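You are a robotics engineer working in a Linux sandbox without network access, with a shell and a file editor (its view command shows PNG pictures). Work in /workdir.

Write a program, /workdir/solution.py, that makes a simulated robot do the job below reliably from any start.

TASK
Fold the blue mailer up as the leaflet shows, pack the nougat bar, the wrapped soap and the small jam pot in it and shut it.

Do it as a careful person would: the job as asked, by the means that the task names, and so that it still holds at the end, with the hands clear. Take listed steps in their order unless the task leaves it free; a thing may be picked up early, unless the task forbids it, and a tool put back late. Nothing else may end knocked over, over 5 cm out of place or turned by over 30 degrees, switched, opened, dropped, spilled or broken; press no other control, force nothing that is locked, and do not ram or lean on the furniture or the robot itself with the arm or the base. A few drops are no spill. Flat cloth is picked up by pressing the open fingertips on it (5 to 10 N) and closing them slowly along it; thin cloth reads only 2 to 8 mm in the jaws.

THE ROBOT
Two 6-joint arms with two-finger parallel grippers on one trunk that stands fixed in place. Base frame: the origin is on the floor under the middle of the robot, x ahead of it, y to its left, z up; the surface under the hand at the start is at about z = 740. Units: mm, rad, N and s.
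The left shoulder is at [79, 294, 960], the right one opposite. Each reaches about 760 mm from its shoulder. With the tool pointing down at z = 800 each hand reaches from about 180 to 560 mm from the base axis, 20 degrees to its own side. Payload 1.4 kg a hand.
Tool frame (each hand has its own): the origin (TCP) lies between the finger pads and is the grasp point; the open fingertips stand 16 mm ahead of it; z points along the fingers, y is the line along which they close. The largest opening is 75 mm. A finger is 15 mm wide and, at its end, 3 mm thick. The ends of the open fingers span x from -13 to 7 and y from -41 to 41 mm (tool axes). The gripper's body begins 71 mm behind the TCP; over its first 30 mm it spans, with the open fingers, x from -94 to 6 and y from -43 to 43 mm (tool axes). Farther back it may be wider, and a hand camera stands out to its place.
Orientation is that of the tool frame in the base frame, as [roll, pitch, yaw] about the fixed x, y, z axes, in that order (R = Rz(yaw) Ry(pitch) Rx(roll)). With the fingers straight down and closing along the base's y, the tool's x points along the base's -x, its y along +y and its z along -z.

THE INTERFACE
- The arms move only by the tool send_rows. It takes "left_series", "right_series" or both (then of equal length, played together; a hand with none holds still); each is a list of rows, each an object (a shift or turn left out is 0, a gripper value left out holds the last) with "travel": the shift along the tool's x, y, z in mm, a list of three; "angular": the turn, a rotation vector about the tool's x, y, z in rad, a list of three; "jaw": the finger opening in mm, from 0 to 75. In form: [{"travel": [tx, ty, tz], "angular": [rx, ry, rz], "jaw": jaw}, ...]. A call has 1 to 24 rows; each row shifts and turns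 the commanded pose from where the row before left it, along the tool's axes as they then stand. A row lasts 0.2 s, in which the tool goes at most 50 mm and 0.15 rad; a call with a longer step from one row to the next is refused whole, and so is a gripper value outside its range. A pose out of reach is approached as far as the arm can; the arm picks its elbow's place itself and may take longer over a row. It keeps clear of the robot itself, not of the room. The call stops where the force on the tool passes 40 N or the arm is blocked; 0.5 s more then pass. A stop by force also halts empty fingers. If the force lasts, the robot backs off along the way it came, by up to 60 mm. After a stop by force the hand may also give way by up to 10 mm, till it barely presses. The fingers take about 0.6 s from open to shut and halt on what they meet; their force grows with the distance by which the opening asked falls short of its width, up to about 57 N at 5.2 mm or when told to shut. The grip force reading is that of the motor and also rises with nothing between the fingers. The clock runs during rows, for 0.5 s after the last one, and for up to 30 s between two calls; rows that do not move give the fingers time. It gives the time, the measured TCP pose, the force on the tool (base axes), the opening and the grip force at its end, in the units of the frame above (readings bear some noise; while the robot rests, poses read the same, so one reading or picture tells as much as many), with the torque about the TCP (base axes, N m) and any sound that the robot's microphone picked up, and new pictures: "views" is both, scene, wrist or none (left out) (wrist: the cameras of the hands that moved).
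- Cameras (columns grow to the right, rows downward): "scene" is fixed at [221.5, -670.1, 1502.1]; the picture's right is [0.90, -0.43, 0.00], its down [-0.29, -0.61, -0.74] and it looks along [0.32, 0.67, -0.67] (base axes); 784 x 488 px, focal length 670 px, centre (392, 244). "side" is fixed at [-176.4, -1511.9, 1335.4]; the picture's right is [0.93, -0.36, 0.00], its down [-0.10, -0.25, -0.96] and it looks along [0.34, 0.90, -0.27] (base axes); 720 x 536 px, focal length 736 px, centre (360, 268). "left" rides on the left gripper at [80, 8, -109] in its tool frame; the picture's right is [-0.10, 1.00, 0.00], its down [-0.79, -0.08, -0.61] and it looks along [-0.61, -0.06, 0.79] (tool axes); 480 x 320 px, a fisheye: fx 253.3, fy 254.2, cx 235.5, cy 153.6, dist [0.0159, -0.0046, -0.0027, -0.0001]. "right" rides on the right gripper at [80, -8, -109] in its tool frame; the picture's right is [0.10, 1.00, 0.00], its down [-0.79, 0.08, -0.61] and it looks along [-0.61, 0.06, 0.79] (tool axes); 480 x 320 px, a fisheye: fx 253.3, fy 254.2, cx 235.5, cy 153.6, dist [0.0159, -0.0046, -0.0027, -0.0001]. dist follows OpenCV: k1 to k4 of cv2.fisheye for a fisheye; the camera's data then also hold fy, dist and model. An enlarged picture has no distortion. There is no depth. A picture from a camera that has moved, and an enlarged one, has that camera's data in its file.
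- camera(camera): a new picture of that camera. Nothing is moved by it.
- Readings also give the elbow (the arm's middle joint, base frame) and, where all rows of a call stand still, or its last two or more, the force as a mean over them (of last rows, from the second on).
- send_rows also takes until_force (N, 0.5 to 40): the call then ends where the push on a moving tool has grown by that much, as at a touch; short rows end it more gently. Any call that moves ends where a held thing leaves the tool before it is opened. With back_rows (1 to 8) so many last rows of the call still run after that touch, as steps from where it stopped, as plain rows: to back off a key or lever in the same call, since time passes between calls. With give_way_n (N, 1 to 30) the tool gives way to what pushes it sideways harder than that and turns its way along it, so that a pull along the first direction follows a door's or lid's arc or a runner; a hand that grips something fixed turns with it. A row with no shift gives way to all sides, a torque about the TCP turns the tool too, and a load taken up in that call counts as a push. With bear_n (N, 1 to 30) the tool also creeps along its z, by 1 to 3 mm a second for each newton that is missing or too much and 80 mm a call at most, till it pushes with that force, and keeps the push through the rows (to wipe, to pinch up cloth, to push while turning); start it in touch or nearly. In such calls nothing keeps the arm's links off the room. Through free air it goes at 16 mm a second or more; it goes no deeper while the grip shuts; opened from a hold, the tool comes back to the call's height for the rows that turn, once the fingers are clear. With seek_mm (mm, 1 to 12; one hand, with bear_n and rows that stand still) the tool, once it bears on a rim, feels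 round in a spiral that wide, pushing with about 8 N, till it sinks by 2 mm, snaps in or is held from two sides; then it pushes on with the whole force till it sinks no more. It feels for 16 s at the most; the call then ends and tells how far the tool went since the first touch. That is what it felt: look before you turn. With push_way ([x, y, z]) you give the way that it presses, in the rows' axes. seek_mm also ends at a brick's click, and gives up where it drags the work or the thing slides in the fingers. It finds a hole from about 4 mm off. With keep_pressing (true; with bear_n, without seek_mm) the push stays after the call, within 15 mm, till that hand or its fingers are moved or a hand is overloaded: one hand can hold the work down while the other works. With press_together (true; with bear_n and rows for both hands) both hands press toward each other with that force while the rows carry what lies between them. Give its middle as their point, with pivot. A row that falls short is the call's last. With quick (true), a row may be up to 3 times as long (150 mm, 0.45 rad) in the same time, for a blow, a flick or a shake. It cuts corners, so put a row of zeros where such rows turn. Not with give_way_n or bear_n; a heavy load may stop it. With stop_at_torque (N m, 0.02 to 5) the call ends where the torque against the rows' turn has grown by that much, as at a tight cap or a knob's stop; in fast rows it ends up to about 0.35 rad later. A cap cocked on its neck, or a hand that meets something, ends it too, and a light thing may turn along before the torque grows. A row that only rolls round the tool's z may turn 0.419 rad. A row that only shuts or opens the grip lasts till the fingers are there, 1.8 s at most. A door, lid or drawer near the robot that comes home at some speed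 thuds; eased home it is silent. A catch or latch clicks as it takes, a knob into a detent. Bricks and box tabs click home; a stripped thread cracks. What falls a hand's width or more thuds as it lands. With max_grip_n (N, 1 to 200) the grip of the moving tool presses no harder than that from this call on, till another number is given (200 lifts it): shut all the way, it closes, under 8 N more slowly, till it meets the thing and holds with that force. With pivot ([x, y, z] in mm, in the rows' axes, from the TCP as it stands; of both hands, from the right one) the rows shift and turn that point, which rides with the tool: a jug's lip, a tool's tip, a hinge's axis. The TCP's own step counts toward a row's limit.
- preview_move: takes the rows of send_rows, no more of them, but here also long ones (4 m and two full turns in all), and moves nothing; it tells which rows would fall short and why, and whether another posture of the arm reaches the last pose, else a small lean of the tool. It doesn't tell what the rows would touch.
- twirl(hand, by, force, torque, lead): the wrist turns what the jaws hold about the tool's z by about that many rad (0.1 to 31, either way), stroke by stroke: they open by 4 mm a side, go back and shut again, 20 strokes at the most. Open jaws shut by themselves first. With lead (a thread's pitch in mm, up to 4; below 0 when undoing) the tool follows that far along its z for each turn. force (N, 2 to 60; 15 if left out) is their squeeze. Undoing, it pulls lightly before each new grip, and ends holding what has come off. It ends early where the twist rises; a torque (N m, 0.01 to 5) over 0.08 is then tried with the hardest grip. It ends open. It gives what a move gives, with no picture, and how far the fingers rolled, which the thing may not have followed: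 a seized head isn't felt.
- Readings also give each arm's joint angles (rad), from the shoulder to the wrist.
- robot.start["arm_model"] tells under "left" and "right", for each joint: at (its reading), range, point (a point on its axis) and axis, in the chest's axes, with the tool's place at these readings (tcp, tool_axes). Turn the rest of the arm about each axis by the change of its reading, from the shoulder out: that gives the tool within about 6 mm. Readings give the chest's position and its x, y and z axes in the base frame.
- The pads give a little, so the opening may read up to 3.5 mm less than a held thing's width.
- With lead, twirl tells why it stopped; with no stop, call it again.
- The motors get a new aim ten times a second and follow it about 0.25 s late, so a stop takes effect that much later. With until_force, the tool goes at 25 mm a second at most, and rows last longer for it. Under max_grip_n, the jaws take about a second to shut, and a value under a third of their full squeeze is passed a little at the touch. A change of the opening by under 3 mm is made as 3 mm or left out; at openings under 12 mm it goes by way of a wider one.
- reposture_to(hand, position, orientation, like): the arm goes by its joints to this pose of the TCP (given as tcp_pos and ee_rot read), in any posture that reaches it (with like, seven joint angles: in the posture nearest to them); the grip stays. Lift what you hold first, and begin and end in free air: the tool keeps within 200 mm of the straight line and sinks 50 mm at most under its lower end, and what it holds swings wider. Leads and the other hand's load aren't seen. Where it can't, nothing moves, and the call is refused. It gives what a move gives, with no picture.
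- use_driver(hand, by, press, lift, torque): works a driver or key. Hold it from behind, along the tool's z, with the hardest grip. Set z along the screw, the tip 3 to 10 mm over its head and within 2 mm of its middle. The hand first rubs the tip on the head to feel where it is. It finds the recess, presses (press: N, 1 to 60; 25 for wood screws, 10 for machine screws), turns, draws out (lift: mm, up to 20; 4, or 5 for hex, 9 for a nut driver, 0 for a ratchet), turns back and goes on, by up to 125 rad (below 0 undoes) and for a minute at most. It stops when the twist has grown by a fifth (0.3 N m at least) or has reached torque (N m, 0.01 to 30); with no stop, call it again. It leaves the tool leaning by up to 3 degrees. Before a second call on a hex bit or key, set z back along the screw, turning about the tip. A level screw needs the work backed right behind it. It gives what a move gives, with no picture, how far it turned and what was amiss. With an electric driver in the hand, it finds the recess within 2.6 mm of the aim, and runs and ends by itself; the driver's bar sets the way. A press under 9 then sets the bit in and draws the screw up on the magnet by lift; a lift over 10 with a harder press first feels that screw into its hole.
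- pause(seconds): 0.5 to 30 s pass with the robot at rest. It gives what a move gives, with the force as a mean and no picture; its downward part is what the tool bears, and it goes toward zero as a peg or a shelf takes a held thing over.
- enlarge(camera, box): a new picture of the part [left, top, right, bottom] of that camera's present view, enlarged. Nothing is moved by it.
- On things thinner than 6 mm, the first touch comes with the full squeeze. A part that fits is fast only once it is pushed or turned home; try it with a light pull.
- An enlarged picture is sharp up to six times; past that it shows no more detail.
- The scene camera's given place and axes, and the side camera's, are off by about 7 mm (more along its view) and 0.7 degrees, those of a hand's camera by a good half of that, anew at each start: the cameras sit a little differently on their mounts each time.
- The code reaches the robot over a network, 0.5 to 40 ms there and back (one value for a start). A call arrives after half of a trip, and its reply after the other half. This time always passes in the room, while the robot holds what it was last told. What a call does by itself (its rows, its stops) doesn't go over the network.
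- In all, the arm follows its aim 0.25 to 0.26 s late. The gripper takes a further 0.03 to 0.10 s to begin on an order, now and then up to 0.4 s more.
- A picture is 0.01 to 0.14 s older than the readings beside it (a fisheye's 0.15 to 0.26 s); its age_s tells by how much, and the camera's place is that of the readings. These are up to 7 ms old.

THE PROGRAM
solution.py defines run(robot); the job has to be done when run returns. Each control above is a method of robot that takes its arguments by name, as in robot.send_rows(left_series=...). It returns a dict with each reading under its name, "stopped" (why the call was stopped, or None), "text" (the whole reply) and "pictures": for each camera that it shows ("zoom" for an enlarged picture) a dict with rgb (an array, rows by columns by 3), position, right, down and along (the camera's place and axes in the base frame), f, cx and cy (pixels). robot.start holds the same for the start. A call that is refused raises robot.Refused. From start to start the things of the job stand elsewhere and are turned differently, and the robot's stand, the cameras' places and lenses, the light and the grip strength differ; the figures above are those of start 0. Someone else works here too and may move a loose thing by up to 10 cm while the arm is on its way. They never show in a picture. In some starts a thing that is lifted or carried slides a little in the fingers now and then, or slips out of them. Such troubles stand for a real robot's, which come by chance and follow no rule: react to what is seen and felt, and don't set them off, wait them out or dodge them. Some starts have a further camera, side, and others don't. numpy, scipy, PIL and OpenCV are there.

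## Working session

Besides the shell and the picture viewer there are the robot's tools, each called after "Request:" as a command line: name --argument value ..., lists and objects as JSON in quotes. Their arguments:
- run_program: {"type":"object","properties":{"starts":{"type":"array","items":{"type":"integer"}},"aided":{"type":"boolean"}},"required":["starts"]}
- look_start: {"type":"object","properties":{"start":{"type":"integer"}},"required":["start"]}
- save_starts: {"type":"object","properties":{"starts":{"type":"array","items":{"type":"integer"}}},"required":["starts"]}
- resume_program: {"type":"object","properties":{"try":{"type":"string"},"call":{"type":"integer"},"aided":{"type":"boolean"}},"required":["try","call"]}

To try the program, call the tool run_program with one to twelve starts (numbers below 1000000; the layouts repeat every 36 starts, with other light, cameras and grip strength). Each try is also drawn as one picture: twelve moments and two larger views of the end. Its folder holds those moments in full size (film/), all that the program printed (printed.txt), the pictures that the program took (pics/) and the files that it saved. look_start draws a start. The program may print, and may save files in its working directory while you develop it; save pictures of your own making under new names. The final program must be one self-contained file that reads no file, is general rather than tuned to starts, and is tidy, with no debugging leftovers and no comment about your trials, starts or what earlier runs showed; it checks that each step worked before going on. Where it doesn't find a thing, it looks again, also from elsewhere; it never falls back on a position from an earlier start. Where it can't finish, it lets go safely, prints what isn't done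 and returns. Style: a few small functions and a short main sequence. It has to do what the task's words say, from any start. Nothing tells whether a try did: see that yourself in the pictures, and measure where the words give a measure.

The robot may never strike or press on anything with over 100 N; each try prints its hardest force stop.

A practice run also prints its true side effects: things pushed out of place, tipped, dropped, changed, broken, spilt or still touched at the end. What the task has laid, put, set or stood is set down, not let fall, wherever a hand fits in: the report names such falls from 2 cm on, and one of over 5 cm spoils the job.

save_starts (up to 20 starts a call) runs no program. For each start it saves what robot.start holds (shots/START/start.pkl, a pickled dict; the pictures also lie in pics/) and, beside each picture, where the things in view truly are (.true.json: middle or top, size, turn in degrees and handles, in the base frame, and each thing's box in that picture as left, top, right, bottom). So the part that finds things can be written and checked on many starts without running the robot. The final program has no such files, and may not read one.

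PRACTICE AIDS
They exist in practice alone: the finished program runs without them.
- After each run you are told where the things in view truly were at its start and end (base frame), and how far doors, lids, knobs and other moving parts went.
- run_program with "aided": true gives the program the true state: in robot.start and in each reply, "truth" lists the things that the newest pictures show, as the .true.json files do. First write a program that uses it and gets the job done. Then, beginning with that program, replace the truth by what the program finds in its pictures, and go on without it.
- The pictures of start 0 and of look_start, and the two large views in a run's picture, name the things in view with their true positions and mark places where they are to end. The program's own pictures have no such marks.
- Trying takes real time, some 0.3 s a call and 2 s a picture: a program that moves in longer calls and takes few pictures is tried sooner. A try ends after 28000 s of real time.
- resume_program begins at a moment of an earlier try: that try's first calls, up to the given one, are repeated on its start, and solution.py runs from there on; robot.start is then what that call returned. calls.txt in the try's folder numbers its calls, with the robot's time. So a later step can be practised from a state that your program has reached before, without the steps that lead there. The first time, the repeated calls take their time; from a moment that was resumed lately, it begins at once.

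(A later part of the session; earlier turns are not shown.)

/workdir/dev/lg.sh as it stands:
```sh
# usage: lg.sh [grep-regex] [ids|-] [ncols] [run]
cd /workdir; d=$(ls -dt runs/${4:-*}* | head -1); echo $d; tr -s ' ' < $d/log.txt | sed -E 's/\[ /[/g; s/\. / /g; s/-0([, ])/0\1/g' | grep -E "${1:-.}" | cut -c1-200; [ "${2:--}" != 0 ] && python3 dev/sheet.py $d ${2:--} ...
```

Request:
run_program --starts '[10,24,27,9,21,35,6,17]' --aided true

```text
start 10: the program ran to its end; ended at 350 s after 233 calls; force stops 1, the hardest at 40 N; side effects: none; picture: runs/072_start10/film.png
truly, at the start (base frame, mm): blue mailer middle [474.0, -308.0, 741.0], turned -117.0 degrees; nougat bar middle [711.0, -30.0, 748.0], turned 100.0 degrees; blue mailer inside top [478.0, -310.0, 743.0], turned -117.0 degrees; wrapped soap middle [497.0, 14.0, 750.0], turned 66.0 degrees; small jam pot middle [417.0, -14.0, 755.0], turned -51.0 degrees; blue mailer right front ear middle [346.0, -373.0, 741.0], turned to -0.0 degrees (shut 90.0, open 0.0); blue mailer front wall middle [397.0, -269.0, 741.0], turned to 0.0 degrees (shut 90.0, open 0.0); blue mailer right outer wall middle [418.0, -419.0, 741.0], turned to -0.0 degrees (shut 90.0, open 0.0); blue mailer right wall top middle [403.0, -449.0, 741.0], turned to 0.0 degrees (shut 90.0, open 0.0); blue mailer right inner wall middle [388.0, -479.0, 741.0], turned to 0.0 degrees (shut 90.0, open 0.0); blue mailer left front ear middle [449.0, -167.0, 741.0], turned to -0.0 degrees (shut 90.0, open 0.0); blue mailer right back ear middle [499.0, -450.0, 741.0], turned to 0.0 degrees (shut 90.0, open 0.0); blue mailer left outer wall middle [530.0, -198.0, 741.0], turned to -0.0 degrees (shut 90.0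, open 0.0); blue mailer back wall middle [552.0, -348.0, 741.0], turned to -0.0 degrees (shut 90.0, open 0.0); blue mailer left wall top middle [545.0, -168.0, 741.0], turned to 0.0 degrees (shut 90.0, open 0.0); blue mailer left back ear middle [602.0, -244.0, 741.0], turned to 0.0 degrees (shut 90.0, open 0.0)
truly, at the end (base frame, mm): blue mailer middle [404.0, -181.0, 741.0], turned -102.0 degrees; nougat bar middle [711.0, -30.0, 748.0], turned 100.0 degrees; blue mailer inside top [408.0, -182.0, 743.0], turned -102.0 degrees; wrapped soap middle [510.0, 44.0, 750.0], turned 71.0 degrees; small jam pot middle [444.0, 66.0, 755.0], turned -28.0 degrees; blue mailer right lid wing middle [442.0, -296.0, 858.0], turned to 0.2 degrees (shut 90.0, open 0.0); blue mailer right wall top middle [384.0, -269.0, 803.0], turned to 81.0 degrees (shut 90.0, open 0.0); blue mailer right front ear middle [352.0, -262.0, 772.0], turned to 89.5 degrees (shut 90.0, open 0.0); blue mailer right outer wall middle [384.0, -272.0, 772.0], turned to 89.6 degrees (shut 90.0, open 0.0); blue mailer right inner wall middle [385.0, -265.0, 774.0], turned to 98.2 degrees (shut 90.0, open 0.0); blue mailer right back ear middle [417.0, -276.0, 772.0], turned to 89.5 degrees (shut 90.0, open 0.0); blue mailer tuck flap middle [468.0, -195.0, 939.0], turned to 0.4 degrees (shut 90.0, open 0.0); blue mailer lid middle [464.0, -194.0, 857.0], turned to 0.2 degrees (shut 90.0, open 0.0); blue mailer front wall middle [347.0, -168.0, 772.0], turned to 86.9 degrees (shut 90.0, open 0.0); blue mailer back wall middle [460.0, -193.0, 772.0], turned to 87.2 degrees (shut 90.0, open 0.0); blue mailer left inner wall middle [426.0, -82.0, 804.0], turned to 72.7 degrees (shut 90.0, open 0.0)
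truly, parts that move: blue mailer right front ear turns from 90 (shut) to 0 (open) degrees: -0 at the start, -2.7 to 172 on the way, 89.5 at the end; blue mailer front wall turns from 90 (shut) to 0 (open) degrees: 0 at the start, 0 to 138.1 on the way, 86.9 at the end; blue mailer right outer wall turns from 90 (shut) to 0 (open) degrees: -0 at the start, -1.1 to 90.4 on the way, 89.6 at the end; blue mailer right wall top turns from 90 (shut) to 0 (open) degrees: 0 at the start, 0 to 99.4 on the way, 81 at the end; blue mailer right inner wall turns from 90 (shut) to 0 (open) degrees: 0 at the start, 0 to 109.1 on the way, 98.2 at the end; blue mailer left front ear turns from 90 (shut) to 0 (open) degrees: -0 at the start, -2.6 to 163.8 on the way, 86.7 at the end; blue mailer right back ear turns from 90 (shut) to 0 (open) degrees: 0 at the start, -1.3 to 172 on the way, 89.5 at the end; blue mailer left outer wall turns from 90 (shut) to 0 (open) degrees: -0 at the start, -5.5 to 90.5 on the way, 51.9 at the end
Stopped: the left hand met something. Not done: folding it, packing the goods, shutting the lid

start 24: the program ran to its end; ended at 351 s after 235 calls; force stops 0; side effects: none; picture: runs/072_start24/film.png
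truly, at the start (base frame, mm): blue mailer middle [468.0, -321.0, 741.0], turned -71.0 degrees; nougat bar middle [713.0, 8.0, 748.0], turned 112.0 degrees; blue mailer inside top [472.0, -320.0, 743.0], turned -71.0 degrees; wrapped soap middle [512.0, 6.0, 750.0], turned 34.0 degrees; small jam pot middle [486.0, 124.0, 755.0], turned 117.0 degrees; blue mailer left front ear middle [350.0, -240.0, 741.0], turned to -0.0 degrees (shut 90.0, open 0.0); blue mailer left outer wall middle [428.0, -204.0, 741.0], turned to -0.0 degrees (shut 90.0, open 0.0); blue mailer left wall top middle [417.0, -172.0, 741.0], turned to 0.0 degrees (shut 90.0, open 0.0); blue mailer left inner wall middle [407.0, -140.0, 741.0], turned to 0.0 degrees (shut 90.0, open 0.0); blue mailer front wall middle [386.0, -349.0, 741.0], turned to 0.0 degrees (shut 90.0, open 0.0); blue mailer left back ear middle [512.0, -185.0, 741.0], turned to 0.0 degrees (shut 90.0, open 0.0); blue mailer back wall middle [551.0, -293.0, 741.0], turned to -0.0 degrees (shut 90.0, open 0.0); blue mailer right front ear middle [423.0, -458.0, 741.0], turned to -0.0 degrees (shut 90.0, open 0.0); blue mailer right outer wall middle [508.0, -439.0, 741.0], turned to -0.0 degrees (shut 90.0, open 0.0); blue mailer left lid wing middle [599.0, -167.0, 741.0], turned to 0.0 degrees (shut 90.0, open 0.0); blue mailer right wall top middle [518.0, -471.0, 741.0], turned to 0.0 degrees (shut 90.0, open 0.0)
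truly, at the end (base frame, mm): blue mailer middle [413.0, -186.0, 741.0], turned -100.0 degrees; nougat bar middle [713.0, 8.0, 748.0], turned 112.0 degrees; blue mailer inside top [417.0, -186.0, 743.0], turned -100.0 degrees; wrapped soap middle [529.0, 47.0, 750.0], turned 36.0 degrees; small jam pot middle [486.0, 124.0, 755.0], turned 117.0 degrees; blue mailer right lid wing middle [456.0, -299.0, 858.0], turned to 0.8 degrees (shut 90.0, open 0.0); blue mailer right wall top middle [398.0, -275.0, 803.0], turned to 82.2 degrees (shut 90.0, open 0.0); blue mailer right front ear middle [365.0, -269.0, 772.0], turned to 89.5 degrees (shut 90.0, open 0.0); blue mailer right outer wall middle [397.0, -278.0, 772.0], turned to 89.6 degrees (shut 90.0, open 0.0); blue mailer right inner wall middle [399.0, -271.0, 773.0], turned to 97.1 degrees (shut 90.0, open 0.0); blue mailer right back ear middle [430.0, -280.0, 772.0], turned to 89.5 degrees (shut 90.0, open 0.0); blue mailer tuck flap middle [478.0, -197.0, 939.0], turned to 0.5 degrees (shut 90.0, open 0.0); blue mailer lid middle [474.0, -196.0, 857.0], turned to 0.0 degrees (shut 90.0, open 0.0); blue mailer front wall middle [356.0, -176.0, 772.0], turned to 87.0 degrees (shut 90.0, open 0.0); blue mailer back wall middle [470.0, -196.0, 772.0], turned to 87.3 degrees (shut 90.0, open 0.0); blue mailer left front ear middle [396.0, -90.0, 772.0], turned to 87.6 degrees (shut 90.0, open 0.0)
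truly, parts that move: blue mailer left front ear turns from 90 (shut) to 0 (open) degrees: -0 at the start, -2.4 to 166.8 on the way, 87.6 at the end; blue mailer left outer wall turns from 90 (shut) to 0 (open) degrees: -0 at the start, -2.9 to 90.5 on the way, 79.5 at the end; blue mailer left wall top turns from 90 (shut) to 0 (open) degrees: 0 at the start, 0 to 71.8 on the way, 39.9 at the end; blue mailer left inner wall turns from 90 (shut) to 0 (open) degrees: 0 at the start, 0 to 124 on the way, 72.3 at the end; blue mailer front wall turns from 90 (shut) to 0 (open) degrees: 0 at the start, 0 to 138 on the way, 87 at the end; blue mailer left back ear turns from 90 (shut) to 0 (open) degrees: 0 at the start, -2.1 to 172 on the way, 88.2 at the end; blue mailer back wall turns from 90 (shut) to 0 (open) degrees: -0 at the start, -0 to 92.4 on the way, 87.3 at the end; blue mailer right front ear turns from 90 (shut) to 0 (open) degrees: -0 at the start, -2.6 to 172 on the way, 89.5 at the end
Stopped: the tabs of the left wall did not click. Not done: folding it, packing the goods, shutting the lid

start 27: the program ran to its end; ended at 498 s after 323 calls; force stops 1, the hardest at 40 N; side effects: none; picture: runs/072_start27/film.png
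truly, at the start (base frame, mm): blue mailer middle [424.0, -146.0, 741.0], turned -40.0 degrees; nougat bar middle [572.0, 187.0, 748.0], turned 148.0 degrees; blue mailer inside top [426.0, -143.0, 743.0], turned -40.0 degrees; wrapped soap middle [340.0, 123.0, 750.0], turned 9.0 degrees; small jam pot middle [447.0, 122.0, 755.0], turned -174.0 degrees; blue mailer left front ear middle [281.0, -137.0, 741.0], turned to -0.0 degrees (shut 90.0, open 0.0); blue mailer left outer wall middle [329.0, -66.0, 741.0], turned to -0.0 degrees (shut 90.0, open 0.0); blue mailer left wall top middle [303.0, -44.0, 741.0], turned to 0.0 degrees (shut 90.0, open 0.0); blue mailer left inner wall middle [278.0, -23.0, 741.0], turned to 0.0 degrees (shut 90.0, open 0.0); blue mailer front wall middle [368.0, -212.0, 741.0], turned to 0.0 degrees (shut 90.0, open 0.0); blue mailer left back ear middle [391.0, -6.0, 741.0], turned to 0.0 degrees (shut 90.0, open 0.0); blue mailer back wall middle [480.0, -79.0, 741.0], turned to -0.0 degrees (shut 90.0, open 0.0); blue mailer left lid wing middle [455.0, 54.0, 741.0], turned to 0.0 degrees (shut 90.0, open 0.0); blue mailer right front ear middle [456.0, -285.0, 741.0], turned to -0.0 degrees (shut 90.0, open 0.0); blue mailer right outer wall middle [518.0, -226.0, 741.0], turned to -0.0 degrees (shut 90.0, open 0.0); blue mailer lid middle [535.0, -14.0, 741.0], turned to -0.0 degrees (shut 90.0, open 0.0)
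truly, at the end (base frame, mm): blue mailer middle [388.0, -82.0, 741.0], turned -92.0 degrees; blue mailer right wall top middle [385.0, -172.0, 803.0], turned to 82.6 degrees (shut 90.0, open 0.0); blue mailer right outer wall middle [385.0, -176.0, 772.0], turned to 89.6 degrees (shut 90.0, open 0.0); blue mailer right inner wall middle [385.0, -169.0, 773.0], turned to 96.6 degrees (shut 90.0, open 0.0); blue mailer right lid wing middle [386.0, -163.0, 779.0], turned to 92.5 degrees (shut 90.0, open 0.0); blue mailer lid middle [388.0, -82.0, 801.0], turned to 90.0 degrees (shut 90.0, open 0.0); blue mailer tuck flap middle [334.0, -81.0, 773.0], turned to 89.6 degrees (shut 90.0, open 0.0); blue mailer front wall middle [331.0, -81.0, 772.0], turned to 89.1 degrees (shut 90.0, open 0.0); blue mailer back wall middle [443.0, -84.0, 772.0], turned to 91.3 degrees (shut 90.0, open 0.0); blue mailer left wall top middle [390.0, 8.0, 803.0], turned to 79.7 degrees (shut 90.0, open 0.0); blue mailer left outer wall middle [390.0, 11.0, 772.0], turned to 89.6 degrees (shut 90.0, open 0.0); blue mailer left lid wing middle [390.0, -5.0, 779.0], turned to 103.3 degrees (shut 90.0, open 0.0)
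truly, parts that move: blue mailer left front ear turns from 90 (shut) to 0 (open) degrees: -0 at the start, -4.6 to 166.1 on the way, 89.5 at the end; blue mailer left outer wall turns from 90 (shut) to 0 (open) degrees: -0 at the start, -5.7 to 90.5 on the way, 89.6 at the end; blue mailer left wall top turns from 90 (shut) to 0 (open) degrees: 0 at the start, -0.7 to 80.5 on the way, 79.7 at the end; blue mailer left inner wall turns from 90 (shut) to 0 (open) degrees: 0 at the start, -0.2 to 125 on the way, 99.5 at the end; blue mailer front wall turns from 90 (shut) to 0 (open) degrees: 0 at the start, 0 to 139.3 on the way, 89.1 at the end; blue mailer left back ear turns from 90 (shut) to 0 (open) degrees: 0 at the start, -0.4 to 172 on the way, 89.5 at the end; blue mailer back wall turns from 90 (shut) to 0 (open) degrees: -0 at the start, -1.6 to 91.5 on the way, 91.3 at the end; blue mailer left lid wing turns from 90 (shut) to 0 (open) degrees: 0 at the start, 0 to 172 on the way, 103.3 at the end
The mailer is folded, packed and shut.

start 9: the program ran to its end; ended at 364 s after 243 calls; force stops 0; side effects: none; picture: runs/072_start9/film.png
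truly, at the start (base frame, mm): blue mailer middle [318.0, -105.0, 741.0], turned -128.0 degrees; nougat bar middle [407.0, 189.0, 748.0], turned -56.0 degrees; blue mailer inside top [321.0, -107.0, 743.0], turned -128.0 degrees; wrapped soap middle [219.0, 210.0, 750.0], turned 26.0 degrees; small jam pot middle [326.0, 184.0, 755.0], turned -81.0 degrees; blue mailer front wall middle [249.0, -52.0, 741.0], turned to 0.0 degrees (shut 90.0, open 0.0); blue mailer left front ear middle [320.0, 39.0, 741.0], turned to -0.0 degrees (shut 90.0, open 0.0); blue mailer left inner wall middle [434.0, 47.0, 741.0], turned to 0.0 degrees (shut 90.0, open 0.0); blue mailer left wall top middle [414.0, 21.0, 741.0], turned to 0.0 degrees (shut 90.0, open 0.0); blue mailer left outer wall middle [393.0, -6.0, 741.0], turned to -0.0 degrees (shut 90.0, open 0.0); blue mailer right front ear middle [180.0, -144.0, 741.0], turned to -0.0 degrees (shut 90.0, open 0.0); blue mailer right outer wall middle [242.0, -203.0, 741.0], turned to -0.0 degrees (shut 90.0, open 0.0); blue mailer back wall middle [387.0, -158.0, 741.0], turned to -0.0 degrees (shut 90.0, open 0.0); blue mailer right wall top middle [221.0, -230.0, 741.0], turned to 0.0 degrees (shut 90.0, open 0.0); blue mailer left back ear middle [455.0, -66.0, 741.0], turned to 0.0 degrees (shut 90.0, open 0.0); blue mailer right back ear middle [315.0, -248.0, 741.0], turned to 0.0 degrees (shut 90.0, open 0.0)
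truly, at the end (base frame, mm): blue mailer middle [412.0, -190.0, 741.0], turned -102.0 degrees; nougat bar middle [407.0, 189.0, 748.0], turned -56.0 degrees; blue mailer inside top [416.0, -191.0, 743.0], turned -102.0 degrees; small jam pot middle [326.0, 184.0, 755.0], turned -81.0 degrees; blue mailer right lid wing middle [450.0, -305.0, 858.0], turned to 0.1 degrees (shut 90.0, open 0.0); blue mailer right wall top middle [393.0, -278.0, 803.0], turned to 81.8 degrees (shut 90.0, open 0.0); blue mailer right front ear middle [360.0, -271.0, 772.0], turned to 89.5 degrees (shut 90.0, open 0.0); blue mailer right outer wall middle [392.0, -281.0, 772.0], turned to 89.6 degrees (shut 90.0, open 0.0); blue mailer right inner wall middle [393.0, -274.0, 773.0], turned to 97.4 degrees (shut 90.0, open 0.0); blue mailer right back ear middle [425.0, -285.0, 772.0], turned to 89.5 degrees (shut 90.0, open 0.0); blue mailer tuck flap middle [476.0, -204.0, 939.0], turned to 0.6 degrees (shut 90.0, open 0.0); blue mailer lid middle [472.0, -203.0, 857.0], turned to 0.0 degrees (shut 90.0, open 0.0); blue mailer front wall middle [355.0, -178.0, 772.0], turned to 87.0 degrees (shut 90.0, open 0.0); blue mailer back wall middle [468.0, -202.0, 772.0], turned to 87.2 degrees (shut 90.0, open 0.0); blue mailer left inner wall middle [433.0, -90.0, 804.0], turned to 72.9 degrees (shut 90.0, open 0.0); blue mailer left lid wing middle [495.0, -101.0, 858.0], turned to 0.0 degrees (shut 90.0, open 0.0)
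truly, parts that move: blue mailer front wall turns from 90 (shut) to 0 (open) degrees: 0 at the start, 0 to 137.7 on the way, 87 at the end; blue mailer left front ear turns from 90 (shut) to 0 (open) degrees: -0 at the start, -2.3 to 165.7 on the way, 87.3 at the end; blue mailer left inner wall turns from 90 (shut) to 0 (open) degrees: 0 at the start, -2 to 124.1 on the way, 72.9 at the end; blue mailer left wall top turns from 90 (shut) to 0 (open) degrees: 0 at the start, -2.8 to 73.3 on the way, 39.9 at the end; blue mailer left outer wall turns from 90 (shut) to 0 (open) degrees: -0 at the start, -9.2 to 90.5 on the way, 81 at the end; blue mailer right front ear turns from 90 (shut) to 0 (open) degrees: -0 at the start, -2.3 to 172 on the way, 89.5 at the end; blue mailer right outer wall turns from 90 (shut) to 0 (open) degrees: -0 at the start, -0.9 to 90.4 on the way, 89.6 at the end; blue mailer back wall turns from 90 (shut) to 0 (open) degrees: -0 at the start, -1.1 to 92.4 on the way, 87.2 at the end
Stopped: the tabs of the left wall did not click. Not done: folding it, packing the goods, shutting the lid

start 21: the program ran to its end; ended at 344 s after 234 calls; force stops 0; side effects: none; picture: runs/072_start21/film.png
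truly, at the start (base frame, mm): blue mailer middle [482.0, -168.0, 741.0], turned -59.0 degrees; nougat bar middle [624.0, 104.0, 748.0], turned 9.0 degrees; blue mailer inside top [485.0, -166.0, 743.0], turned -59.0 degrees; wrapped soap middle [482.0, 64.0, 750.0], turned -88.0 degrees; small jam pot middle [396.0, 137.0, 755.0], turned -25.0 degrees; blue mailer left inner wall middle [382.0, -5.0, 741.0], turned to 0.0 degrees (shut 90.0, open 0.0); blue mailer left front ear middle [349.0, -114.0, 741.0], turned to -0.0 degrees (shut 90.0, open 0.0); blue mailer left wall top middle [400.0, -33.0, 741.0], turned to 0.0 degrees (shut 90.0, open 0.0); blue mailer left outer wall middle [417.0, -62.0, 741.0], turned to -0.0 degrees (shut 90.0, open 0.0); blue mailer front wall middle [408.0, -213.0, 741.0], turned to 0.0 degrees (shut 90.0, open 0.0); blue mailer left back ear middle [495.0, -25.0, 741.0], turned to 0.0 degrees (shut 90.0, open 0.0); blue mailer left lid wing middle [575.0, 12.0, 741.0], turned to 0.0 degrees (shut 90.0, open 0.0); blue mailer right front ear middle [469.0, -311.0, 741.0], turned to -0.0 degrees (shut 90.0, open 0.0); blue mailer back wall middle [556.0, -122.0, 741.0], turned to -0.0 degrees (shut 90.0, open 0.0); blue mailer right outer wall middle [547.0, -274.0, 741.0], turned to -0.0 degrees (shut 90.0, open 0.0); blue mailer right wall top middle [564.0, -303.0, 741.0], turned to 0.0 degrees (shut 90.0, open 0.0)
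truly, at the end (base frame, mm): blue mailer middle [421.0, -190.0, 741.0], turned -101.0 degrees; nougat bar middle [624.0, 104.0, 748.0], turned 9.0 degrees; blue mailer inside top [424.0, -191.0, 743.0], turned -101.0 degrees; wrapped soap middle [482.0, 68.0, 750.0], turned -91.0 degrees; small jam pot middle [396.0, 137.0, 755.0], turned -25.0 degrees; blue mailer right lid wing middle [461.0, -305.0, 858.0], turned to 0.4 degrees (shut 90.0, open 0.0); blue mailer right wall top middle [403.0, -279.0, 803.0], turned to 88.8 degrees (shut 90.0, open 0.0); blue mailer right front ear middle [371.0, -272.0, 772.0], turned to 89.5 degrees (shut 90.0, open 0.0); blue mailer right outer wall middle [402.0, -282.0, 772.0], turned to 89.5 degrees (shut 90.0, open 0.0); blue mailer right inner wall middle [404.0, -275.0, 773.0], turned to 90.6 degrees (shut 90.0, open 0.0); blue mailer right back ear middle [435.0, -285.0, 772.0], turned to 89.5 degrees (shut 90.0, open 0.0); blue mailer tuck flap middle [485.0, -203.0, 939.0], turned to 0.6 degrees (shut 90.0, open 0.0); blue mailer lid middle [481.0, -202.0, 857.0], turned to 0.1 degrees (shut 90.0, open 0.0); blue mailer front wall middle [364.0, -179.0, 772.0], turned to 87.0 degrees (shut 90.0, open 0.0); blue mailer back wall middle [477.0, -202.0, 772.0], turned to 87.3 degrees (shut 90.0, open 0.0); blue mailer left front ear middle [406.0, -95.0, 772.0], turned to 87.5 degrees (shut 90.0, open 0.0)
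truly, parts that move: blue mailer left inner wall turns from 90 (shut) to 0 (open) degrees: 0 at the start, -0.2 to 124.7 on the way, 73 at the end; blue mailer left front ear turns from 90 (shut) to 0 (open) degrees: -0 at the start, -3.1 to 166.1 on the way, 87.5 at the end; blue mailer left wall top turns from 90 (shut) to 0 (open) degrees: 0 at the start, -0.6 to 71.1 on the way, 39.7 at the end; blue mailer left outer wall turns from 90 (shut) to 0 (open) degrees: -0 at the start, -4.8 to 90.5 on the way, 80 at the end; blue mailer front wall turns from 90 (shut) to 0 (open) degrees: 0 at the start, 0 to 138.1 on the way, 87 at the end; blue mailer left back ear turns from 90 (shut) to 0 (open) degrees: 0 at the start, -0.7 to 172 on the way, 88.3 at the end; blue mailer left lid wing turns from 90 (shut) to 0 (open) degrees: 0 at the start, 0 to 0 on the way, 0 at the end; blue mailer right front ear turns from 90 (shut) to 0 (open) degrees: -0 at the start, -3.2 to 171.5 on the way, 89.5 at the end
Stopped: the tabs of the left wall did not click. Not done: folding it, packing the goods, shutting the lid

start 35: the program ran to its end; ended at 313 s after 207 calls; force stops 1, the hardest at 40 N; side effects: none; picture: runs/072_start35/film.png
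truly, at the start (base frame, mm): blue mailer middle [425.0, -181.0, 741.0], turned -101.0 degrees; nougat bar middle [761.0, 147.0, 748.0], turned -63.0 degrees; blue mailer inside top [429.0, -182.0, 743.0], turned -101.0 degrees; wrapped soap middle [453.0, 91.0, 750.0], turned -162.0 degrees; small jam pot middle [591.0, 83.0, 755.0], turned -2.0 degrees; blue mailer front wall middle [340.0, -164.0, 741.0], turned to -0.0 degrees (shut 90.0, open 0.0); blue mailer right front ear middle [319.0, -277.0, 741.0], turned to -0.0 degrees (shut 90.0, open 0.0); blue mailer right outer wall middle [401.0, -303.0, 741.0], turned to -0.0 degrees (shut 90.0, open 0.0); blue mailer right wall top middle [394.0, -336.0, 741.0], turned to 0.0 degrees (shut 90.0, open 0.0); blue mailer left front ear middle [364.0, -51.0, 741.0], turned to -0.0 degrees (shut 90.0, open 0.0); blue mailer right inner wall middle [388.0, -368.0, 741.0], turned to 0.0 degrees (shut 90.0, open 0.0); blue mailer back wall middle [511.0, -198.0, 741.0], turned to -0.0 degrees (shut 90.0, open 0.0); blue mailer right back ear middle [487.0, -310.0, 741.0], turned to 0.0 degrees (shut 90.0, open 0.0); blue mailer left outer wall middle [450.0, -59.0, 741.0], turned to -0.0 degrees (shut 90.0, open 0.0); blue mailer left wall top middle [456.0, -26.0, 741.0], turned to 0.0 degrees (shut 90.0, open 0.0); blue mailer left back ear middle [532.0, -85.0, 741.0], turned to 0.0 degrees (shut 90.0, open 0.0)
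truly, at the end (base frame, mm): blue mailer middle [407.0, -187.0, 741.0], turned -98.0 degrees; nougat bar middle [761.0, 147.0, 748.0], turned -63.0 degrees; blue mailer inside top [411.0, -187.0, 743.0], turned -98.0 degrees; wrapped soap middle [453.0, 91.0, 750.0], turned -162.0 degrees; small jam pot middle [591.0, 83.0, 755.0], turned -2.0 degrees; blue mailer right lid wing middle [453.0, -298.0, 858.0], turned to 0.4 degrees (shut 90.0, open 0.0); blue mailer right wall top middle [395.0, -276.0, 802.0], turned to 91.9 degrees (shut 90.0, open 0.0); blue mailer right outer wall middle [394.0, -279.0, 772.0], turned to 89.5 degrees (shut 90.0, open 0.0); blue mailer right inner wall middle [395.0, -272.0, 772.0], turned to 87.4 degrees (shut 90.0, open 0.0); blue mailer right back ear middle [427.0, -280.0, 772.0], turned to 89.5 degrees (shut 90.0, open 0.0); blue mailer tuck flap middle [470.0, -195.0, 939.0], turned to 0.4 degrees (shut 90.0, open 0.0); blue mailer lid middle [467.0, -195.0, 857.0], turned to 0.1 degrees (shut 90.0, open 0.0); blue mailer front wall middle [351.0, -179.0, 772.0], turned to 89.1 degrees (shut 90.0, open 0.0); blue mailer back wall middle [464.0, -195.0, 772.0], turned to 87.9 degrees (shut 90.0, open 0.0); blue mailer left front ear middle [388.0, -92.0, 771.0], turned to 86.9 degrees (shut 90.0, open 0.0); blue mailer left inner wall middle [422.0, -82.0, 809.0], turned to 72.0 degrees (shut 90.0, open 0.0)
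truly, parts that move: blue mailer front wall turns from 90 (shut) to 0 (open) degrees: -0 at the start, -0 to 138.7 on the way, 89.1 at the end; blue mailer right front ear turns from 90 (shut) to 0 (open) degrees: -0 at the start, -3.2 to 172 on the way, 89.5 at the end; blue mailer right outer wall turns from 90 (shut) to 0 (open) degrees: -0 at the start, -1.4 to 90.4 on the way, 89.5 at the end; blue mailer right wall top turns from 90 (shut) to 0 (open) degrees: 0 at the start, 0 to 98.7 on the way, 91.9 at the end; blue mailer left front ear turns from 90 (shut) to 0 (open) degrees: -0 at the start, -3.2 to 164.1 on the way, 86.9 at the end; blue mailer right inner wall turns from 90 (shut) to 0 (open) degrees: 0 at the start, 0 to 102 on the way, 87.4 at the end; blue mailer back wall turns from 90 (shut) to 0 (open) degrees: -0 at the start, -2 to 91.7 on the way, 87.9 at the end; blue mailer right back ear turns from 90 (shut) to 0 (open) degrees: 0 at the start, -1.3 to 172 on the way, 89.5 at the end
Stopped: the right hand met something. Not done: folding it, packing the goods, shutting the lid

start 6: the program ran to its end; ended at 338 s after 230 calls; force stops 1, the hardest at 42 N; side effects: none; picture: runs/072_start6/film.png
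truly, at the start (base frame, mm): blue mailer middle [442.0, -148.0, 741.0], turned -97.0 degrees; nougat bar middle [647.0, 109.0, 748.0], turned 25.0 degrees; blue mailer inside top [446.0, -148.0, 743.0], turned -97.0 degrees; wrapped soap middle [545.0, 145.0, 750.0], turned 156.0 degrees; small jam pot middle [462.0, 127.0, 755.0], turned -52.0 degrees; blue mailer front wall middle [356.0, -137.0, 741.0], turned to -0.0 degrees (shut 90.0, open 0.0); blue mailer right front ear middle [343.0, -251.0, 741.0], turned to -0.0 degrees (shut 90.0, open 0.0); blue mailer left front ear middle [372.0, -23.0, 741.0], turned to -0.0 degrees (shut 90.0, open 0.0); blue mailer right outer wall middle [426.0, -271.0, 741.0], turned to -0.0 degrees (shut 90.0, open 0.0); blue mailer left outer wall middle [458.0, -25.0, 741.0], turned to -0.0 degrees (shut 90.0, open 0.0); blue mailer right wall top middle [422.0, -304.0, 741.0], turned to 0.0 degrees (shut 90.0, open 0.0); blue mailer left wall top middle [462.0, 9.0, 741.0], turned to -0.0 degrees (shut 90.0, open 0.0); blue mailer right inner wall middle [418.0, -337.0, 741.0], turned to 0.0 degrees (shut 90.0, open 0.0); blue mailer back wall middle [529.0, -159.0, 741.0], turned to -0.0 degrees (shut 90.0, open 0.0); blue mailer left inner wall middle [466.0, 42.0, 741.0], turned to 0.0 degrees (shut 90.0, open 0.0); blue mailer right back ear middle [513.0, -272.0, 741.0], turned to 0.0 degrees (shut 90.0, open 0.0)
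truly, at the end (base frame, mm): blue mailer middle [389.0, -176.0, 741.0], turned -105.0 degrees; nougat bar middle [647.0, 109.0, 748.0], turned 25.0 degrees; blue mailer inside top [392.0, -177.0, 743.0], turned -105.0 degrees; wrapped soap middle [545.0, 145.0, 750.0], turned 156.0 degrees; small jam pot middle [462.0, 127.0, 755.0], turned -52.0 degrees; blue mailer right wall top middle [355.0, -303.0, 793.0], turned to 47.2 degrees (shut 90.0, open 0.0); blue mailer right inner wall middle [362.0, -275.0, 807.0], turned to 60.1 degrees (shut 90.0, open 0.0); blue mailer right lid wing middle [442.0, -299.0, 855.0], turned to 0.2 degrees (shut 90.0, open 0.0); blue mailer right front ear middle [318.0, -253.0, 779.0], turned to 84.8 degrees (shut 90.0, open 0.0); blue mailer right outer wall middle [360.0, -285.0, 766.0], turned to 51.7 degrees (shut 90.0, open 0.0); blue mailer right back ear middle [403.0, -274.0, 776.0], turned to 88.2 degrees (shut 90.0, open 0.0); blue mailer tuck flap middle [488.0, -203.0, 934.0], turned to 0.4 degrees (shut 90.0, open 0.0); blue mailer lid middle [469.0, -198.0, 854.0], turned to -0.3 degrees (shut 90.0, open 0.0); blue mailer front wall middle [320.0, -158.0, 768.0], turned to 60.9 degrees (shut 90.0, open 0.0); blue mailer back wall middle [450.0, -193.0, 771.0], turned to 76.8 degrees (shut 90.0, open 0.0); blue mailer left front ear middle [365.0, -76.0, 779.0], turned to 87.3 degrees (shut 90.0, open 0.0)
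truly, parts that move: blue mailer front wall turns from 90 (shut) to 0 (open) degrees: -0 at the start, -0 to 138.5 on the way, 60.9 at the end; blue mailer right front ear turns from 90 (shut) to 0 (open) degrees: -0 at the start, -3.4 to 172 on the way, 84.8 at the end; blue mailer left front ear turns from 90 (shut) to 0 (open) degrees: -0 at the start, -3.4 to 167 on the way, 87.3 at the end; blue mailer right outer wall turns from 90 (shut) to 0 (open) degrees: -0 at the start, -1.3 to 90.4 on the way, 51.7 at the end; blue mailer left outer wall turns from 90 (shut) to 0 (open) degrees: -0 at the start, -5 to 90.5 on the way, 47.8 at the end; blue mailer right wall top turns from 90 (shut) to 0 (open) degrees: 0 at the start, 0 to 98.9 on the way, 47.2 at the end; blue mailer left wall top turns from 90 (shut) to 0 (open) degrees: -0 at the start, -0.7 to 60.6 on the way, 32.2 at the end; blue mailer right inner wall turns from 90 (shut) to 0 (open) degrees: 0 at the start, 0 to 110.6 on the way, 60.1 at the end
Stopped: the right hand met something. Not done: folding it, packing the goods, shutting the lid

start 17: the program ran to its end; ended at 348 s after 233 calls; force stops 0; side effects: none; picture: runs/072_start17/film.png
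truly, at the start (base frame, mm): blue mailer middle [449.0, -270.0, 741.0], turned -117.0 degrees; nougat bar middle [525.0, 37.0, 748.0], turned 130.0 degrees; blue mailer inside top [452.0, -271.0, 743.0], turned -117.0 degrees; wrapped soap middle [680.0, -16.0, 750.0], turned 54.0 degrees; small jam pot middle [420.0, 53.0, 755.0], turned 148.0 degrees; blue mailer front wall middle [371.0, -230.0, 741.0], turned to 0.0 degrees (shut 90.0, open 0.0); blue mailer left front ear middle [425.0, -128.0, 741.0], turned to -0.0 degrees (shut 90.0, open 0.0); blue mailer right front ear middle [320.0, -333.0, 741.0], turned to -0.0 degrees (shut 90.0, open 0.0); blue mailer left outer wall middle [505.0, -159.0, 741.0], turned to -0.0 degrees (shut 90.0, open 0.0); blue mailer right outer wall middle [392.0, -380.0, 741.0], turned to -0.0 degrees (shut 90.0, open 0.0); blue mailer left wall top middle [521.0, -129.0, 741.0], turned to 0.0 degrees (shut 90.0, open 0.0); blue mailer right wall top middle [376.0, -410.0, 741.0], turned to 0.0 degrees (shut 90.0, open 0.0); blue mailer left inner wall middle [536.0, -100.0, 741.0], turned to 0.0 degrees (shut 90.0, open 0.0); blue mailer back wall middle [526.0, -309.0, 741.0], turned to -0.0 degrees (shut 90.0, open 0.0); blue mailer right inner wall middle [361.0, -440.0, 741.0], turned to 0.0 degrees (shut 90.0, open 0.0); blue mailer left back ear middle [577.0, -206.0, 741.0], turned to 0.0 degrees (shut 90.0, open 0.0)
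truly, at the end (base frame, mm): blue mailer middle [401.0, -188.0, 741.0], turned -101.0 degrees; nougat bar middle [525.0, 37.0, 748.0], turned 130.0 degrees; blue mailer inside top [405.0, -189.0, 743.0], turned -101.0 degrees; wrapped soap middle [680.0, -16.0, 750.0], turned 54.0 degrees; small jam pot middle [420.0, 53.0, 755.0], turned 148.0 degrees; blue mailer right lid wing middle [441.0, -303.0, 858.0], turned to -0.6 degrees (shut 90.0, open 0.0); blue mailer right wall top middle [384.0, -276.0, 803.0], turned to 82.0 degrees (shut 90.0, open 0.0); blue mailer right front ear middle [351.0, -270.0, 772.0], turned to 89.5 degrees (shut 90.0, open 0.0); blue mailer right outer wall middle [383.0, -280.0, 772.0], turned to 89.6 degrees (shut 90.0, open 0.0); blue mailer right inner wall middle [384.0, -273.0, 773.0], turned to 97.2 degrees (shut 90.0, open 0.0); blue mailer right back ear middle [416.0, -283.0, 772.0], turned to 89.5 degrees (shut 90.0, open 0.0); blue mailer tuck flap middle [464.0, -201.0, 939.0], turned to 1.3 degrees (shut 90.0, open 0.0); blue mailer lid middle [462.0, -200.0, 857.0], turned to 0.3 degrees (shut 90.0, open 0.0); blue mailer front wall middle [344.0, -177.0, 772.0], turned to 86.9 degrees (shut 90.0, open 0.0); blue mailer back wall middle [458.0, -199.0, 772.0], turned to 87.3 degrees (shut 90.0, open 0.0); blue mailer left inner wall middle [421.0, -88.0, 804.0], turned to 72.7 degrees (shut 90.0, open 0.0)
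truly, parts that move: blue mailer front wall turns from 90 (shut) to 0 (open) degrees: 0 at the start, 0 to 139.1 on the way, 86.9 at the end; blue mailer left front ear turns from 90 (shut) to 0 (open) degrees: -0 at the start, -3.3 to 164.5 on the way, 86.8 at the end; blue mailer right front ear turns from 90 (shut) to 0 (open) degrees: -0 at the start, -3.4 to 172 on the way, 89.5 at the end; blue mailer left outer wall turns from 90 (shut) to 0 (open) degrees: -0 at the start, -5.8 to 90.5 on the way, 78.4 at the end; blue mailer right outer wall turns from 90 (shut) to 0 (open) degrees: -0 at the start, -1.5 to 90.4 on the way, 89.6 at the end; blue mailer left wall top turns from 90 (shut) to 0 (open) degrees: 0 at the start, -1.1 to 71.7 on the way, 40.3 at the end; blue mailer right wall top turns from 90 (shut) to 0 (open) degrees: 0 at the start, 0 to 99.3 on the way, 82 at the end; blue mailer left inner wall turns from 90 (shut) to 0 (open) degrees: 0 at the start, -0.7 to 124.6 on the way, 72.7 at the end
Stopped: the tabs of the left wall did not click. Not done: folding it, packing the goods, shutting the lid
```

```bash
cd /workdir; for s in 24 27 10; do echo == $s; tr -s ' ' < runs/072_start$s/log.txt | sed -E 's/-0([, ])/0\1/g' | grep -E "press_tabs|TEXT.*(click|limit)|FAIL|fold_tray" | cut -c1-140; done
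```

```text
== 24
139 l 208 fold_tray to 41,195,129 e 0,1,0 F 6,-3,-1 w 0.0 | fw=88 bw=58 [422,-278,0] y-11 t0
SAVED press_tabs_right at call 208
209 r 316 press_tabs to 24,-90,26 e 1,0,0 F 4,1,-4 w 12.6 | liw=119 riw=102 lwt=60 rwt=77 [410,-176,1] y-10 t0
 TEXT 210 heard: click, click
210 r 318 press_tabs to 24,-90,9 e 1,1,2 F -4,-1,9 w 12.6 | liw=119 riw=98 lwt=60 rwt=82 bw=87 [410,-176,0] y-10 t0
211 r 320 press_tabs to -8,-90,26 e -1,-1,0 F -4,0,1 w 17.5 | liw=119 riw=97 rwt=82 lwt=60 fw=88 [410,-176,1] y-10 t0
212 r 321 fold_tray to -8,-90,26 e -2,1,-1 F -2,-1,12 w 8.8 | liw=119 riw=98 rwt=82 lwt=60 fw=88 [410,-176,0] y-10 t0
SAVED press_tabs_left at call 212
213 l 325 press_tabs to 24,90,26 e -4,1,-3 F 1,-3,-2 w 11.5 | liw=121 riw=98 rwt=82 lwt=56 fw=88 [419,-181,1] y-13 t0
214 l 327 press_tabs to 24,90,9 e 0,1,5 F -5,4,8 w 11.5 | liw=118 riw=98 rwt=82 lwt=60 fw=88 [418,-181,1] y-13 t0
215 l 328 press_tabs to 24,90,9 e 0,2,5 F -6,4,10 w 8.8 | liw=118 riw=98 rwt=82 lwt=62 fw=88 [418,-181,0] y-13 t0
216 l 329 press_tabs to 24,90,3 e 2,0,9 F -9,5,15 w 12.2 | liw=109 riw=98 rwt=82 lwt=69 fw=88 [418,-182,0] y-13 t0
217 l 331 press_tabs to 24,90,3 e 2,1,10 F -7,6,16 w 8.8 | liw=108 riw=98 rwt=82 lwt=72 fw=87 [418,-182,0] y-13 t0
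218 l 332 press_tabs to 24,90,-1 e 3,-2,13 F -11,7,19 w 14.0 | liw=105 riw=98 rwt=82 lwt=70 fw=87 [418,-183,0] y-13 t0
219 l 334 press_tabs to 24,90,-1 e 4,0,14 F -4,0,20 w 8.8 | liw=109 riw=98 rwt=82 lwt=72 fw=87 [419,-184,1] y-13 t0
220 l 335 press_tabs to 24,90,-4 e 5,-2,16 F -8,2,24 w 12.2 | liw=109 riw=98 rwt=82 lwt=69 fw=87 [419,-184,0] y-14 t0
221 l 336 press_tabs to 24,90,-4 e 6,-2,17 F -10,6,24 w 8.8 | liw=109 riw=98 rwt=82 lwt=71 fw=87 [419,-185,0] y-14 t0
222 l 337 press_tabs to 24,90,-7 e 7,-2,19 F -13,5,26 w 12.2 | liw=110 riw=98 rwt=82 lwt=69 fw=87 [419,-185,0] y-14 t0
223 l 338 press_tabs to 24,90,-7 e 7,-2,20 F -12,6,27 w 9.1 | liw=110 riw=98 rwt=82 lwt=70 fw=87 [419,-185,0] y-14 t0
224 l 340 press_tabs to 24,90,-10 e 9,-3,22 F -15,6,28 w 12.6 | liw=110 riw=98 rwt=82 lwt=69 fw=87 [419,-186,0] y-14 t0
225 l 341 press_tabs to 24,90,-10 e 9,-3,23 F -13,6,29 w 9.1 | liw=110 riw=98 rwt=82 lwt=70 fw=87 [420,-186,0] y-14 t0
FAIL Stuck('the tabs of the left wall did not click')
== 27
 TEXT 89 stopped in row 2 (right hand): the force on the tool passed its limit at 40 N (the readings are from after the stop); the commanded
144 l 213 fold_tray to 42,195,130 e -1,0,-3 F 5,-3,-2 w 0.0 | fw=90 bw=59 [391,-274,0] y-11 t0
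SAVED press_tabs_right at call 213
214 r 320 press_tabs to 24,-90,26 e 0,1,1 F 3,1,-1 w 12.5 | liw=120 riw=102 rwt=77 lwt=60 [400,-179,1] y-10 t0
 TEXT 215 heard: click, click
215 r 322 press_tabs to 24,-90,9 e -1,1,1 F -4,-3,9 w 12.5 | liw=120 riw=98 lwt=60 rwt=81 fw=89 [400,-179,0] y-10 t0
216 r 323 press_tabs to -8,-90,26 e -1,-1,0 F -2,1,-2 w 17.6 | liw=120 riw=97 rwt=82 lwt=60 fw=89 [400,-179,0] y-10 t0
217 r 324 fold_tray to -8,-90,26 e -7,-1,-3 F 3,1,8 w 8.6 | liw=120 riw=98 rwt=82 lwt=60 fw=89 [400,-179,0] y-10 t0
SAVED press_tabs_left at call 217
218 l 328 press_tabs to 24,90,26 e 2,-2,1 F 4,-3,0 w 13.4 | liw=122 riw=98 lwt=52 rwt=82 [402,-182,0] y-11 t0
219 l 330 press_tabs to 24,90,9 e 4,-1,7 F -4,4,7 w 11.5 | liw=120 riw=98 rwt=82 lwt=57 fw=89 [402,-182,0] y-11 t0
220 l 331 press_tabs to 24,90,9 e 4,0,7 F -1,2,7 w 8.3 | liw=120 riw=98 rwt=82 lwt=59 fw=89 [402,-182,0] y-11 t0
221 l 333 press_tabs to 24,90,3 e 6,0,11 F -4,2,12 w 12.8 | liw=102 riw=98 rwt=82 lwt=77 bw=88 [402,-183,0] y-11 t0
 TEXT 222 heard: click, click
222 l 334 press_tabs to 24,90,3 e 6,1,11 F -4,1,13 w 8.6 | liw=100 riw=98 rwt=82 lwt=80 fw=89 [402,-183,0] y-12 t0
223 l 335 press_tabs to 24,90,-1 e 7,-1,14 F -4,4,16 w 11.8 | liw=100 riw=98 rwt=82 lwt=80 fw=89 [402,-184,0] y-12 t0
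224 l 337 press_tabs to -8,90,26 e 1,0,1 F -5,3,1 w 17.9 | liw=99 riw=98 lwt=80 rwt=82 fw=89 [402,-184,0] y-12 t0
229 r 346 fold_tray to 58,-232,209 e 1,-1,0 F -4,0,-2 w 27.5 | lwt=80 liw=99 rwt=82 fw=89 [389,-184,0] y-40 t0
== 10
135 l 206 fold_tray to 41,195,130 e 0,-1,-1 F 6,-2,-2 w 0.0 | fw=89 bw=60 lfe=87 [396,-276,0] y-11 t0
SAVED press_tabs_right at call 206
207 r 316 press_tabs to 24,-90,26 e 2,2,1 F 2,1,-1 w 12.6 | liw=120 riw=100 rwt=79 lwt=60 [399,-175,1] y-10 t0
 TEXT 208 heard: click, click
208 r 317 press_tabs to 24,-90,9 e 0,1,1 F 1,2,3 w 12.6 | riw=99 liw=120 lwt=60 rwt=80 fw=88 [399,-175,1] y-10 t0
209 r 319 press_tabs to -8,-90,26 e -1,-1,0 F 0,0,0 w 17.6 | liw=120 riw=99 rwt=80 lwt=60 fw=88 [399,-175,1] y-10 t0
210 r 320 fold_tray to -8,-90,26 e -2,0,-2 F -1,0,7 w 8.7 | liw=120 riw=100 rwt=81 lwt=60 fw=88 [399,-175,0] y-10 t0
SAVED press_tabs_left at call 210
211 l 324 press_tabs to 24,90,26 e 1,-3,-1 F 3,-3,-1 w 12.9 | liw=122 riw=99 lwt=52 rwt=81 [403,-179,0] y-12 t0
212 l 326 press_tabs to 24,90,9 e 4,-1,6 F -2,2,5 w 11.2 | liw=121 riw=99 rwt=81 lwt=56 fw=88 [403,-179,0] y-12 t0
213 l 327 press_tabs to 24,90,9 e 5,0,6 F -1,0,3 w 8.4 | liw=122 riw=99 rwt=81 lwt=58 fw=88 [403,-179,0] y-12 t0
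214 l 329 press_tabs to 24,90,3 e 5,0,10 F -3,0,10 w 10.4 | liw=112 riw=99 rwt=81 lwt=67 fw=88 [403,-179,0] y-12 t0
215 l 330 press_tabs to 24,90,3 e 6,0,11 F -3,1,11 w 8.7 | liw=110 riw=99 rwt=81 lwt=70 fw=88 [403,-180,0] y-12 t0
216 l 331 press_tabs to 24,90,-1 e 6,-1,14 F -3,1,19 w 12.6 | liw=107 riw=99 rwt=81 lwt=69 fw=88 [403,-180,1] y-12 t0
217 l 333 press_tabs to 24,90,-1 e 6,-1,14 F -5,4,14 w 8.7 | liw=106 riw=99 rwt=81 lwt=74 fw=88 [403,-181,0] y-13 t0
218 l 334 press_tabs to 24,90,-4 e 7,-2,16 F -10,7,20 w 12.0 | liw=109 riw=99 rwt=81 lwt=69 fw=88 [403,-181,0] y-13 t0
219 l 335 press_tabs to 24,90,-4 e 8,-2,17 F -6,3,18 w 8.7 | liw=107 riw=99 rwt=81 lwt=73 fw=88 [403,-182,0] y-13 t0
220 l 336 press_tabs to 24,90,-7 e 9,-3,20 F -8,3,22 w 12.0 | liw=109 riw=99 rwt=81 lwt=69 fw=88 [403,-182,0] y-13 t0
221 l 338 press_tabs to 24,90,-7 e 10,-3,20 F -7,2,20 w 8.7 | liw=110 riw=99 rwt=81 lwt=70 fw=87 [404,-183,0] y-13 t0
222 l 339 press_tabs to 24,90,-10 e 11,-4,23 F -12,6,25 w 12.3 | liw=109 riw=99 rwt=81 lwt=69 fw=87 [404,-183,0] y-13 t0
 TEXT 223 stopped in row 1 (left hand): the force on the tool passed its limit at 40 N (the readings are from after the stop); the commanded
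223 l 340 press_tabs to 37,87,18 e 0,0,0 F -2,3,3 w 8.7 | liw=112 riw=99 rwt=81 lwt=69 fw=86 [405,-184,1] y-13 t0
FAIL Blocked('the left hand met something')
```

```bash
cd /workdir; for s in 35 6; do echo == $s; tr -s ' ' < runs/072_start$s/log.txt | sed -E 's/-0([, ])/0\1/g' | grep -B12 FAIL | cut -c1-150; done; grep -H "LOOK.*right_back" runs/072*/log.txt | tr -s ' ' | sed -E 's/.*start([0-9]+).*(n=[0-9]+).* (b=[^ ]+).*/\1 \2 \3/' | tr '\n' ';'
```

```text
== 35
 TEXT 189 heard: click, click
189 r 290 squeeze_side to -8,-90,14 e 2,1,-1 F 0,1,0 w 8.7 | liw=119 riw=100 lwt=60 rwt=80 fw=89 [407,-180,1] y-10 t0
SAVED press_tabs_right at call 189
190 r 293 press_tabs to 24,-90,26 e 2,1,2 F 3,0,-1 w 12.6 | liw=119 riw=99 rwt=80 lwt=60 [407,-180,1] y-10 t0
191 r 295 press_tabs to 24,-90,9 e 0,1,1 F -1,-1,4 w 12.8 | liw=120 riw=99 lwt=60 rwt=80 fw=89 [407,-180,1] y-10 t0
192 r 296 press_tabs to 24,-90,9 e 0,1,1 F 0,0,5 w 8.5 | liw=120 riw=99 lwt=60 rwt=82 fw=89 [406,-180,0] y-11 t0
193 r 298 press_tabs to 24,-90,3 e 4,1,6 F -10,-3,20 w 11.7 | liw=120 lwt=60 fw=89 [408,-180,0] y-10 t0
194 r 299 press_tabs to 24,-90,3 e 4,1,6 F -10,-3,24 w 8.5 | liw=120 lwt=60 fw=89 [408,-180,0] y-10 t0
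195 r 300 press_tabs to 24,-90,-1 e 8,2,11 F -13,-2,25 w 11.7 | liw=119 lwt=60 bw=86 [409,-179,0] y-9 t0
196 r 302 press_tabs to 24,-90,-1 e 9,2,11 F -16,-5,30 w 8.7 | liw=119 lwt=60 rwt=92 bw=86 [409,-179,0] y-9 t0
 TEXT 197 stopped in row 2 (right hand): the force on the tool passed its limit at 40 N (the readings are from after the stop); the commanded pose is 
197 r 302 press_tabs to 36,-87,13 e 0,0,0 F 0,1,1 w 11.6 | liw=119 riw=87 lwt=60 rwt=92 bw=86 [411,-180,1] y-9 t0
FAIL Blocked('the right hand met something')
== 6
211 r 314 squeeze_side to -8,-90,15 e 3,3,0 F 1,0,-4 w 8.5 | liw=119 riw=110 lwt=60 rwt=70 fw=91 [383,-177,1] y-10 t0
SAVED press_tabs_right at call 211
212 r 317 press_tabs to 24,-90,26 e 1,2,2 F 1,1,2 w 12.6 | liw=120 riw=109 rwt=69 lwt=60 [383,-178,0] y-10 t0
213 r 318 press_tabs to 24,-90,9 e 3,2,4 F -12,-4,19 w 12.9 | riw=109 liw=120 rwt=69 lwt=60 fw=90 [384,-178,0] y-10 t0
214 r 320 press_tabs to 24,-90,9 e 4,2,5 F -6,0,18 w 8.5 | riw=111 liw=120 rwt=70 lwt=60 fw=90 [384,-178,0] y-10 t0
215 r 321 press_tabs to 24,-90,3 e 9,3,12 F -12,-4,24 w 12.9 | liw=119 riw=110 rwt=69 lwt=60 bw=87 [387,-177,0] y-9 t0
216 r 323 press_tabs to 24,-90,3 e 10,3,13 F -7,-1,21 w 8.5 | liw=120 riw=109 rwt=71 lwt=60 bw=87 [387,-177,0] y-9 t0
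217 r 324 press_tabs to 24,-90,-1 e 14,4,17 F -15,-5,30 w 12.2 | liw=119 riw=110 rwt=69 lwt=60 [389,-177,0] y-8 t0
218 r 325 press_tabs to 24,-90,-1 e 16,5,18 F -17,-2,29 w 8.5 | liw=119 riw=110 rwt=70 lwt=60 [390,-177,0] y-8 t0
219 r 326 press_tabs to 24,-90,-4 e 17,5,19 F -14,-3,30 w 11.9 | liw=119 riw=109 rwt=70 lwt=60 [391,-177,0] y-8 t0
 TEXT 220 stopped in row 1 (right hand): the force on the tool passed its limit at 42 N (the readings are from after the stop); the commanded pose is 
220 r 327 press_tabs to 45,-84,20 e 0,0,0 F -2,-1,8 w 8.5 | liw=119 riw=109 rwt=71 lwt=60 [393,-177,1] y-8 t0
FAIL Blocked('the right hand met something')
10 n=186 b=79.7(81.5);10 n=187 b=84.7(85.7);10 n=182 b=88.0(?);17 n=172 b=80.2(81.5);17 n=178 b=84.5(?);17 n=179 b=87.7(?);21 n=150 b=81.2(81.5);21 n=155 b=84.6(?);21 n=143 b=87.3(?);24 n=168 b=81.6(81.5);24 n=173 b=84.3(?);24 n=173 b=86.9(?);27 n=188 b=79.9(?);27 n=176 b=83.2(?);27 n=173 b=86.2(?);35 n=175 b=80.1(81.5);35 n=178 b=85.7(?);6 n=187 b=80.1(81.6);6 n=176 b=83.5(84.7);6 n=185 b=85.8(87.2);9 n=163 b=80.7(81.5);9 n=172 b=83.1(83.0);9 n=171 b=84.3(84.1);9 n=175 b=85.0(?);
```

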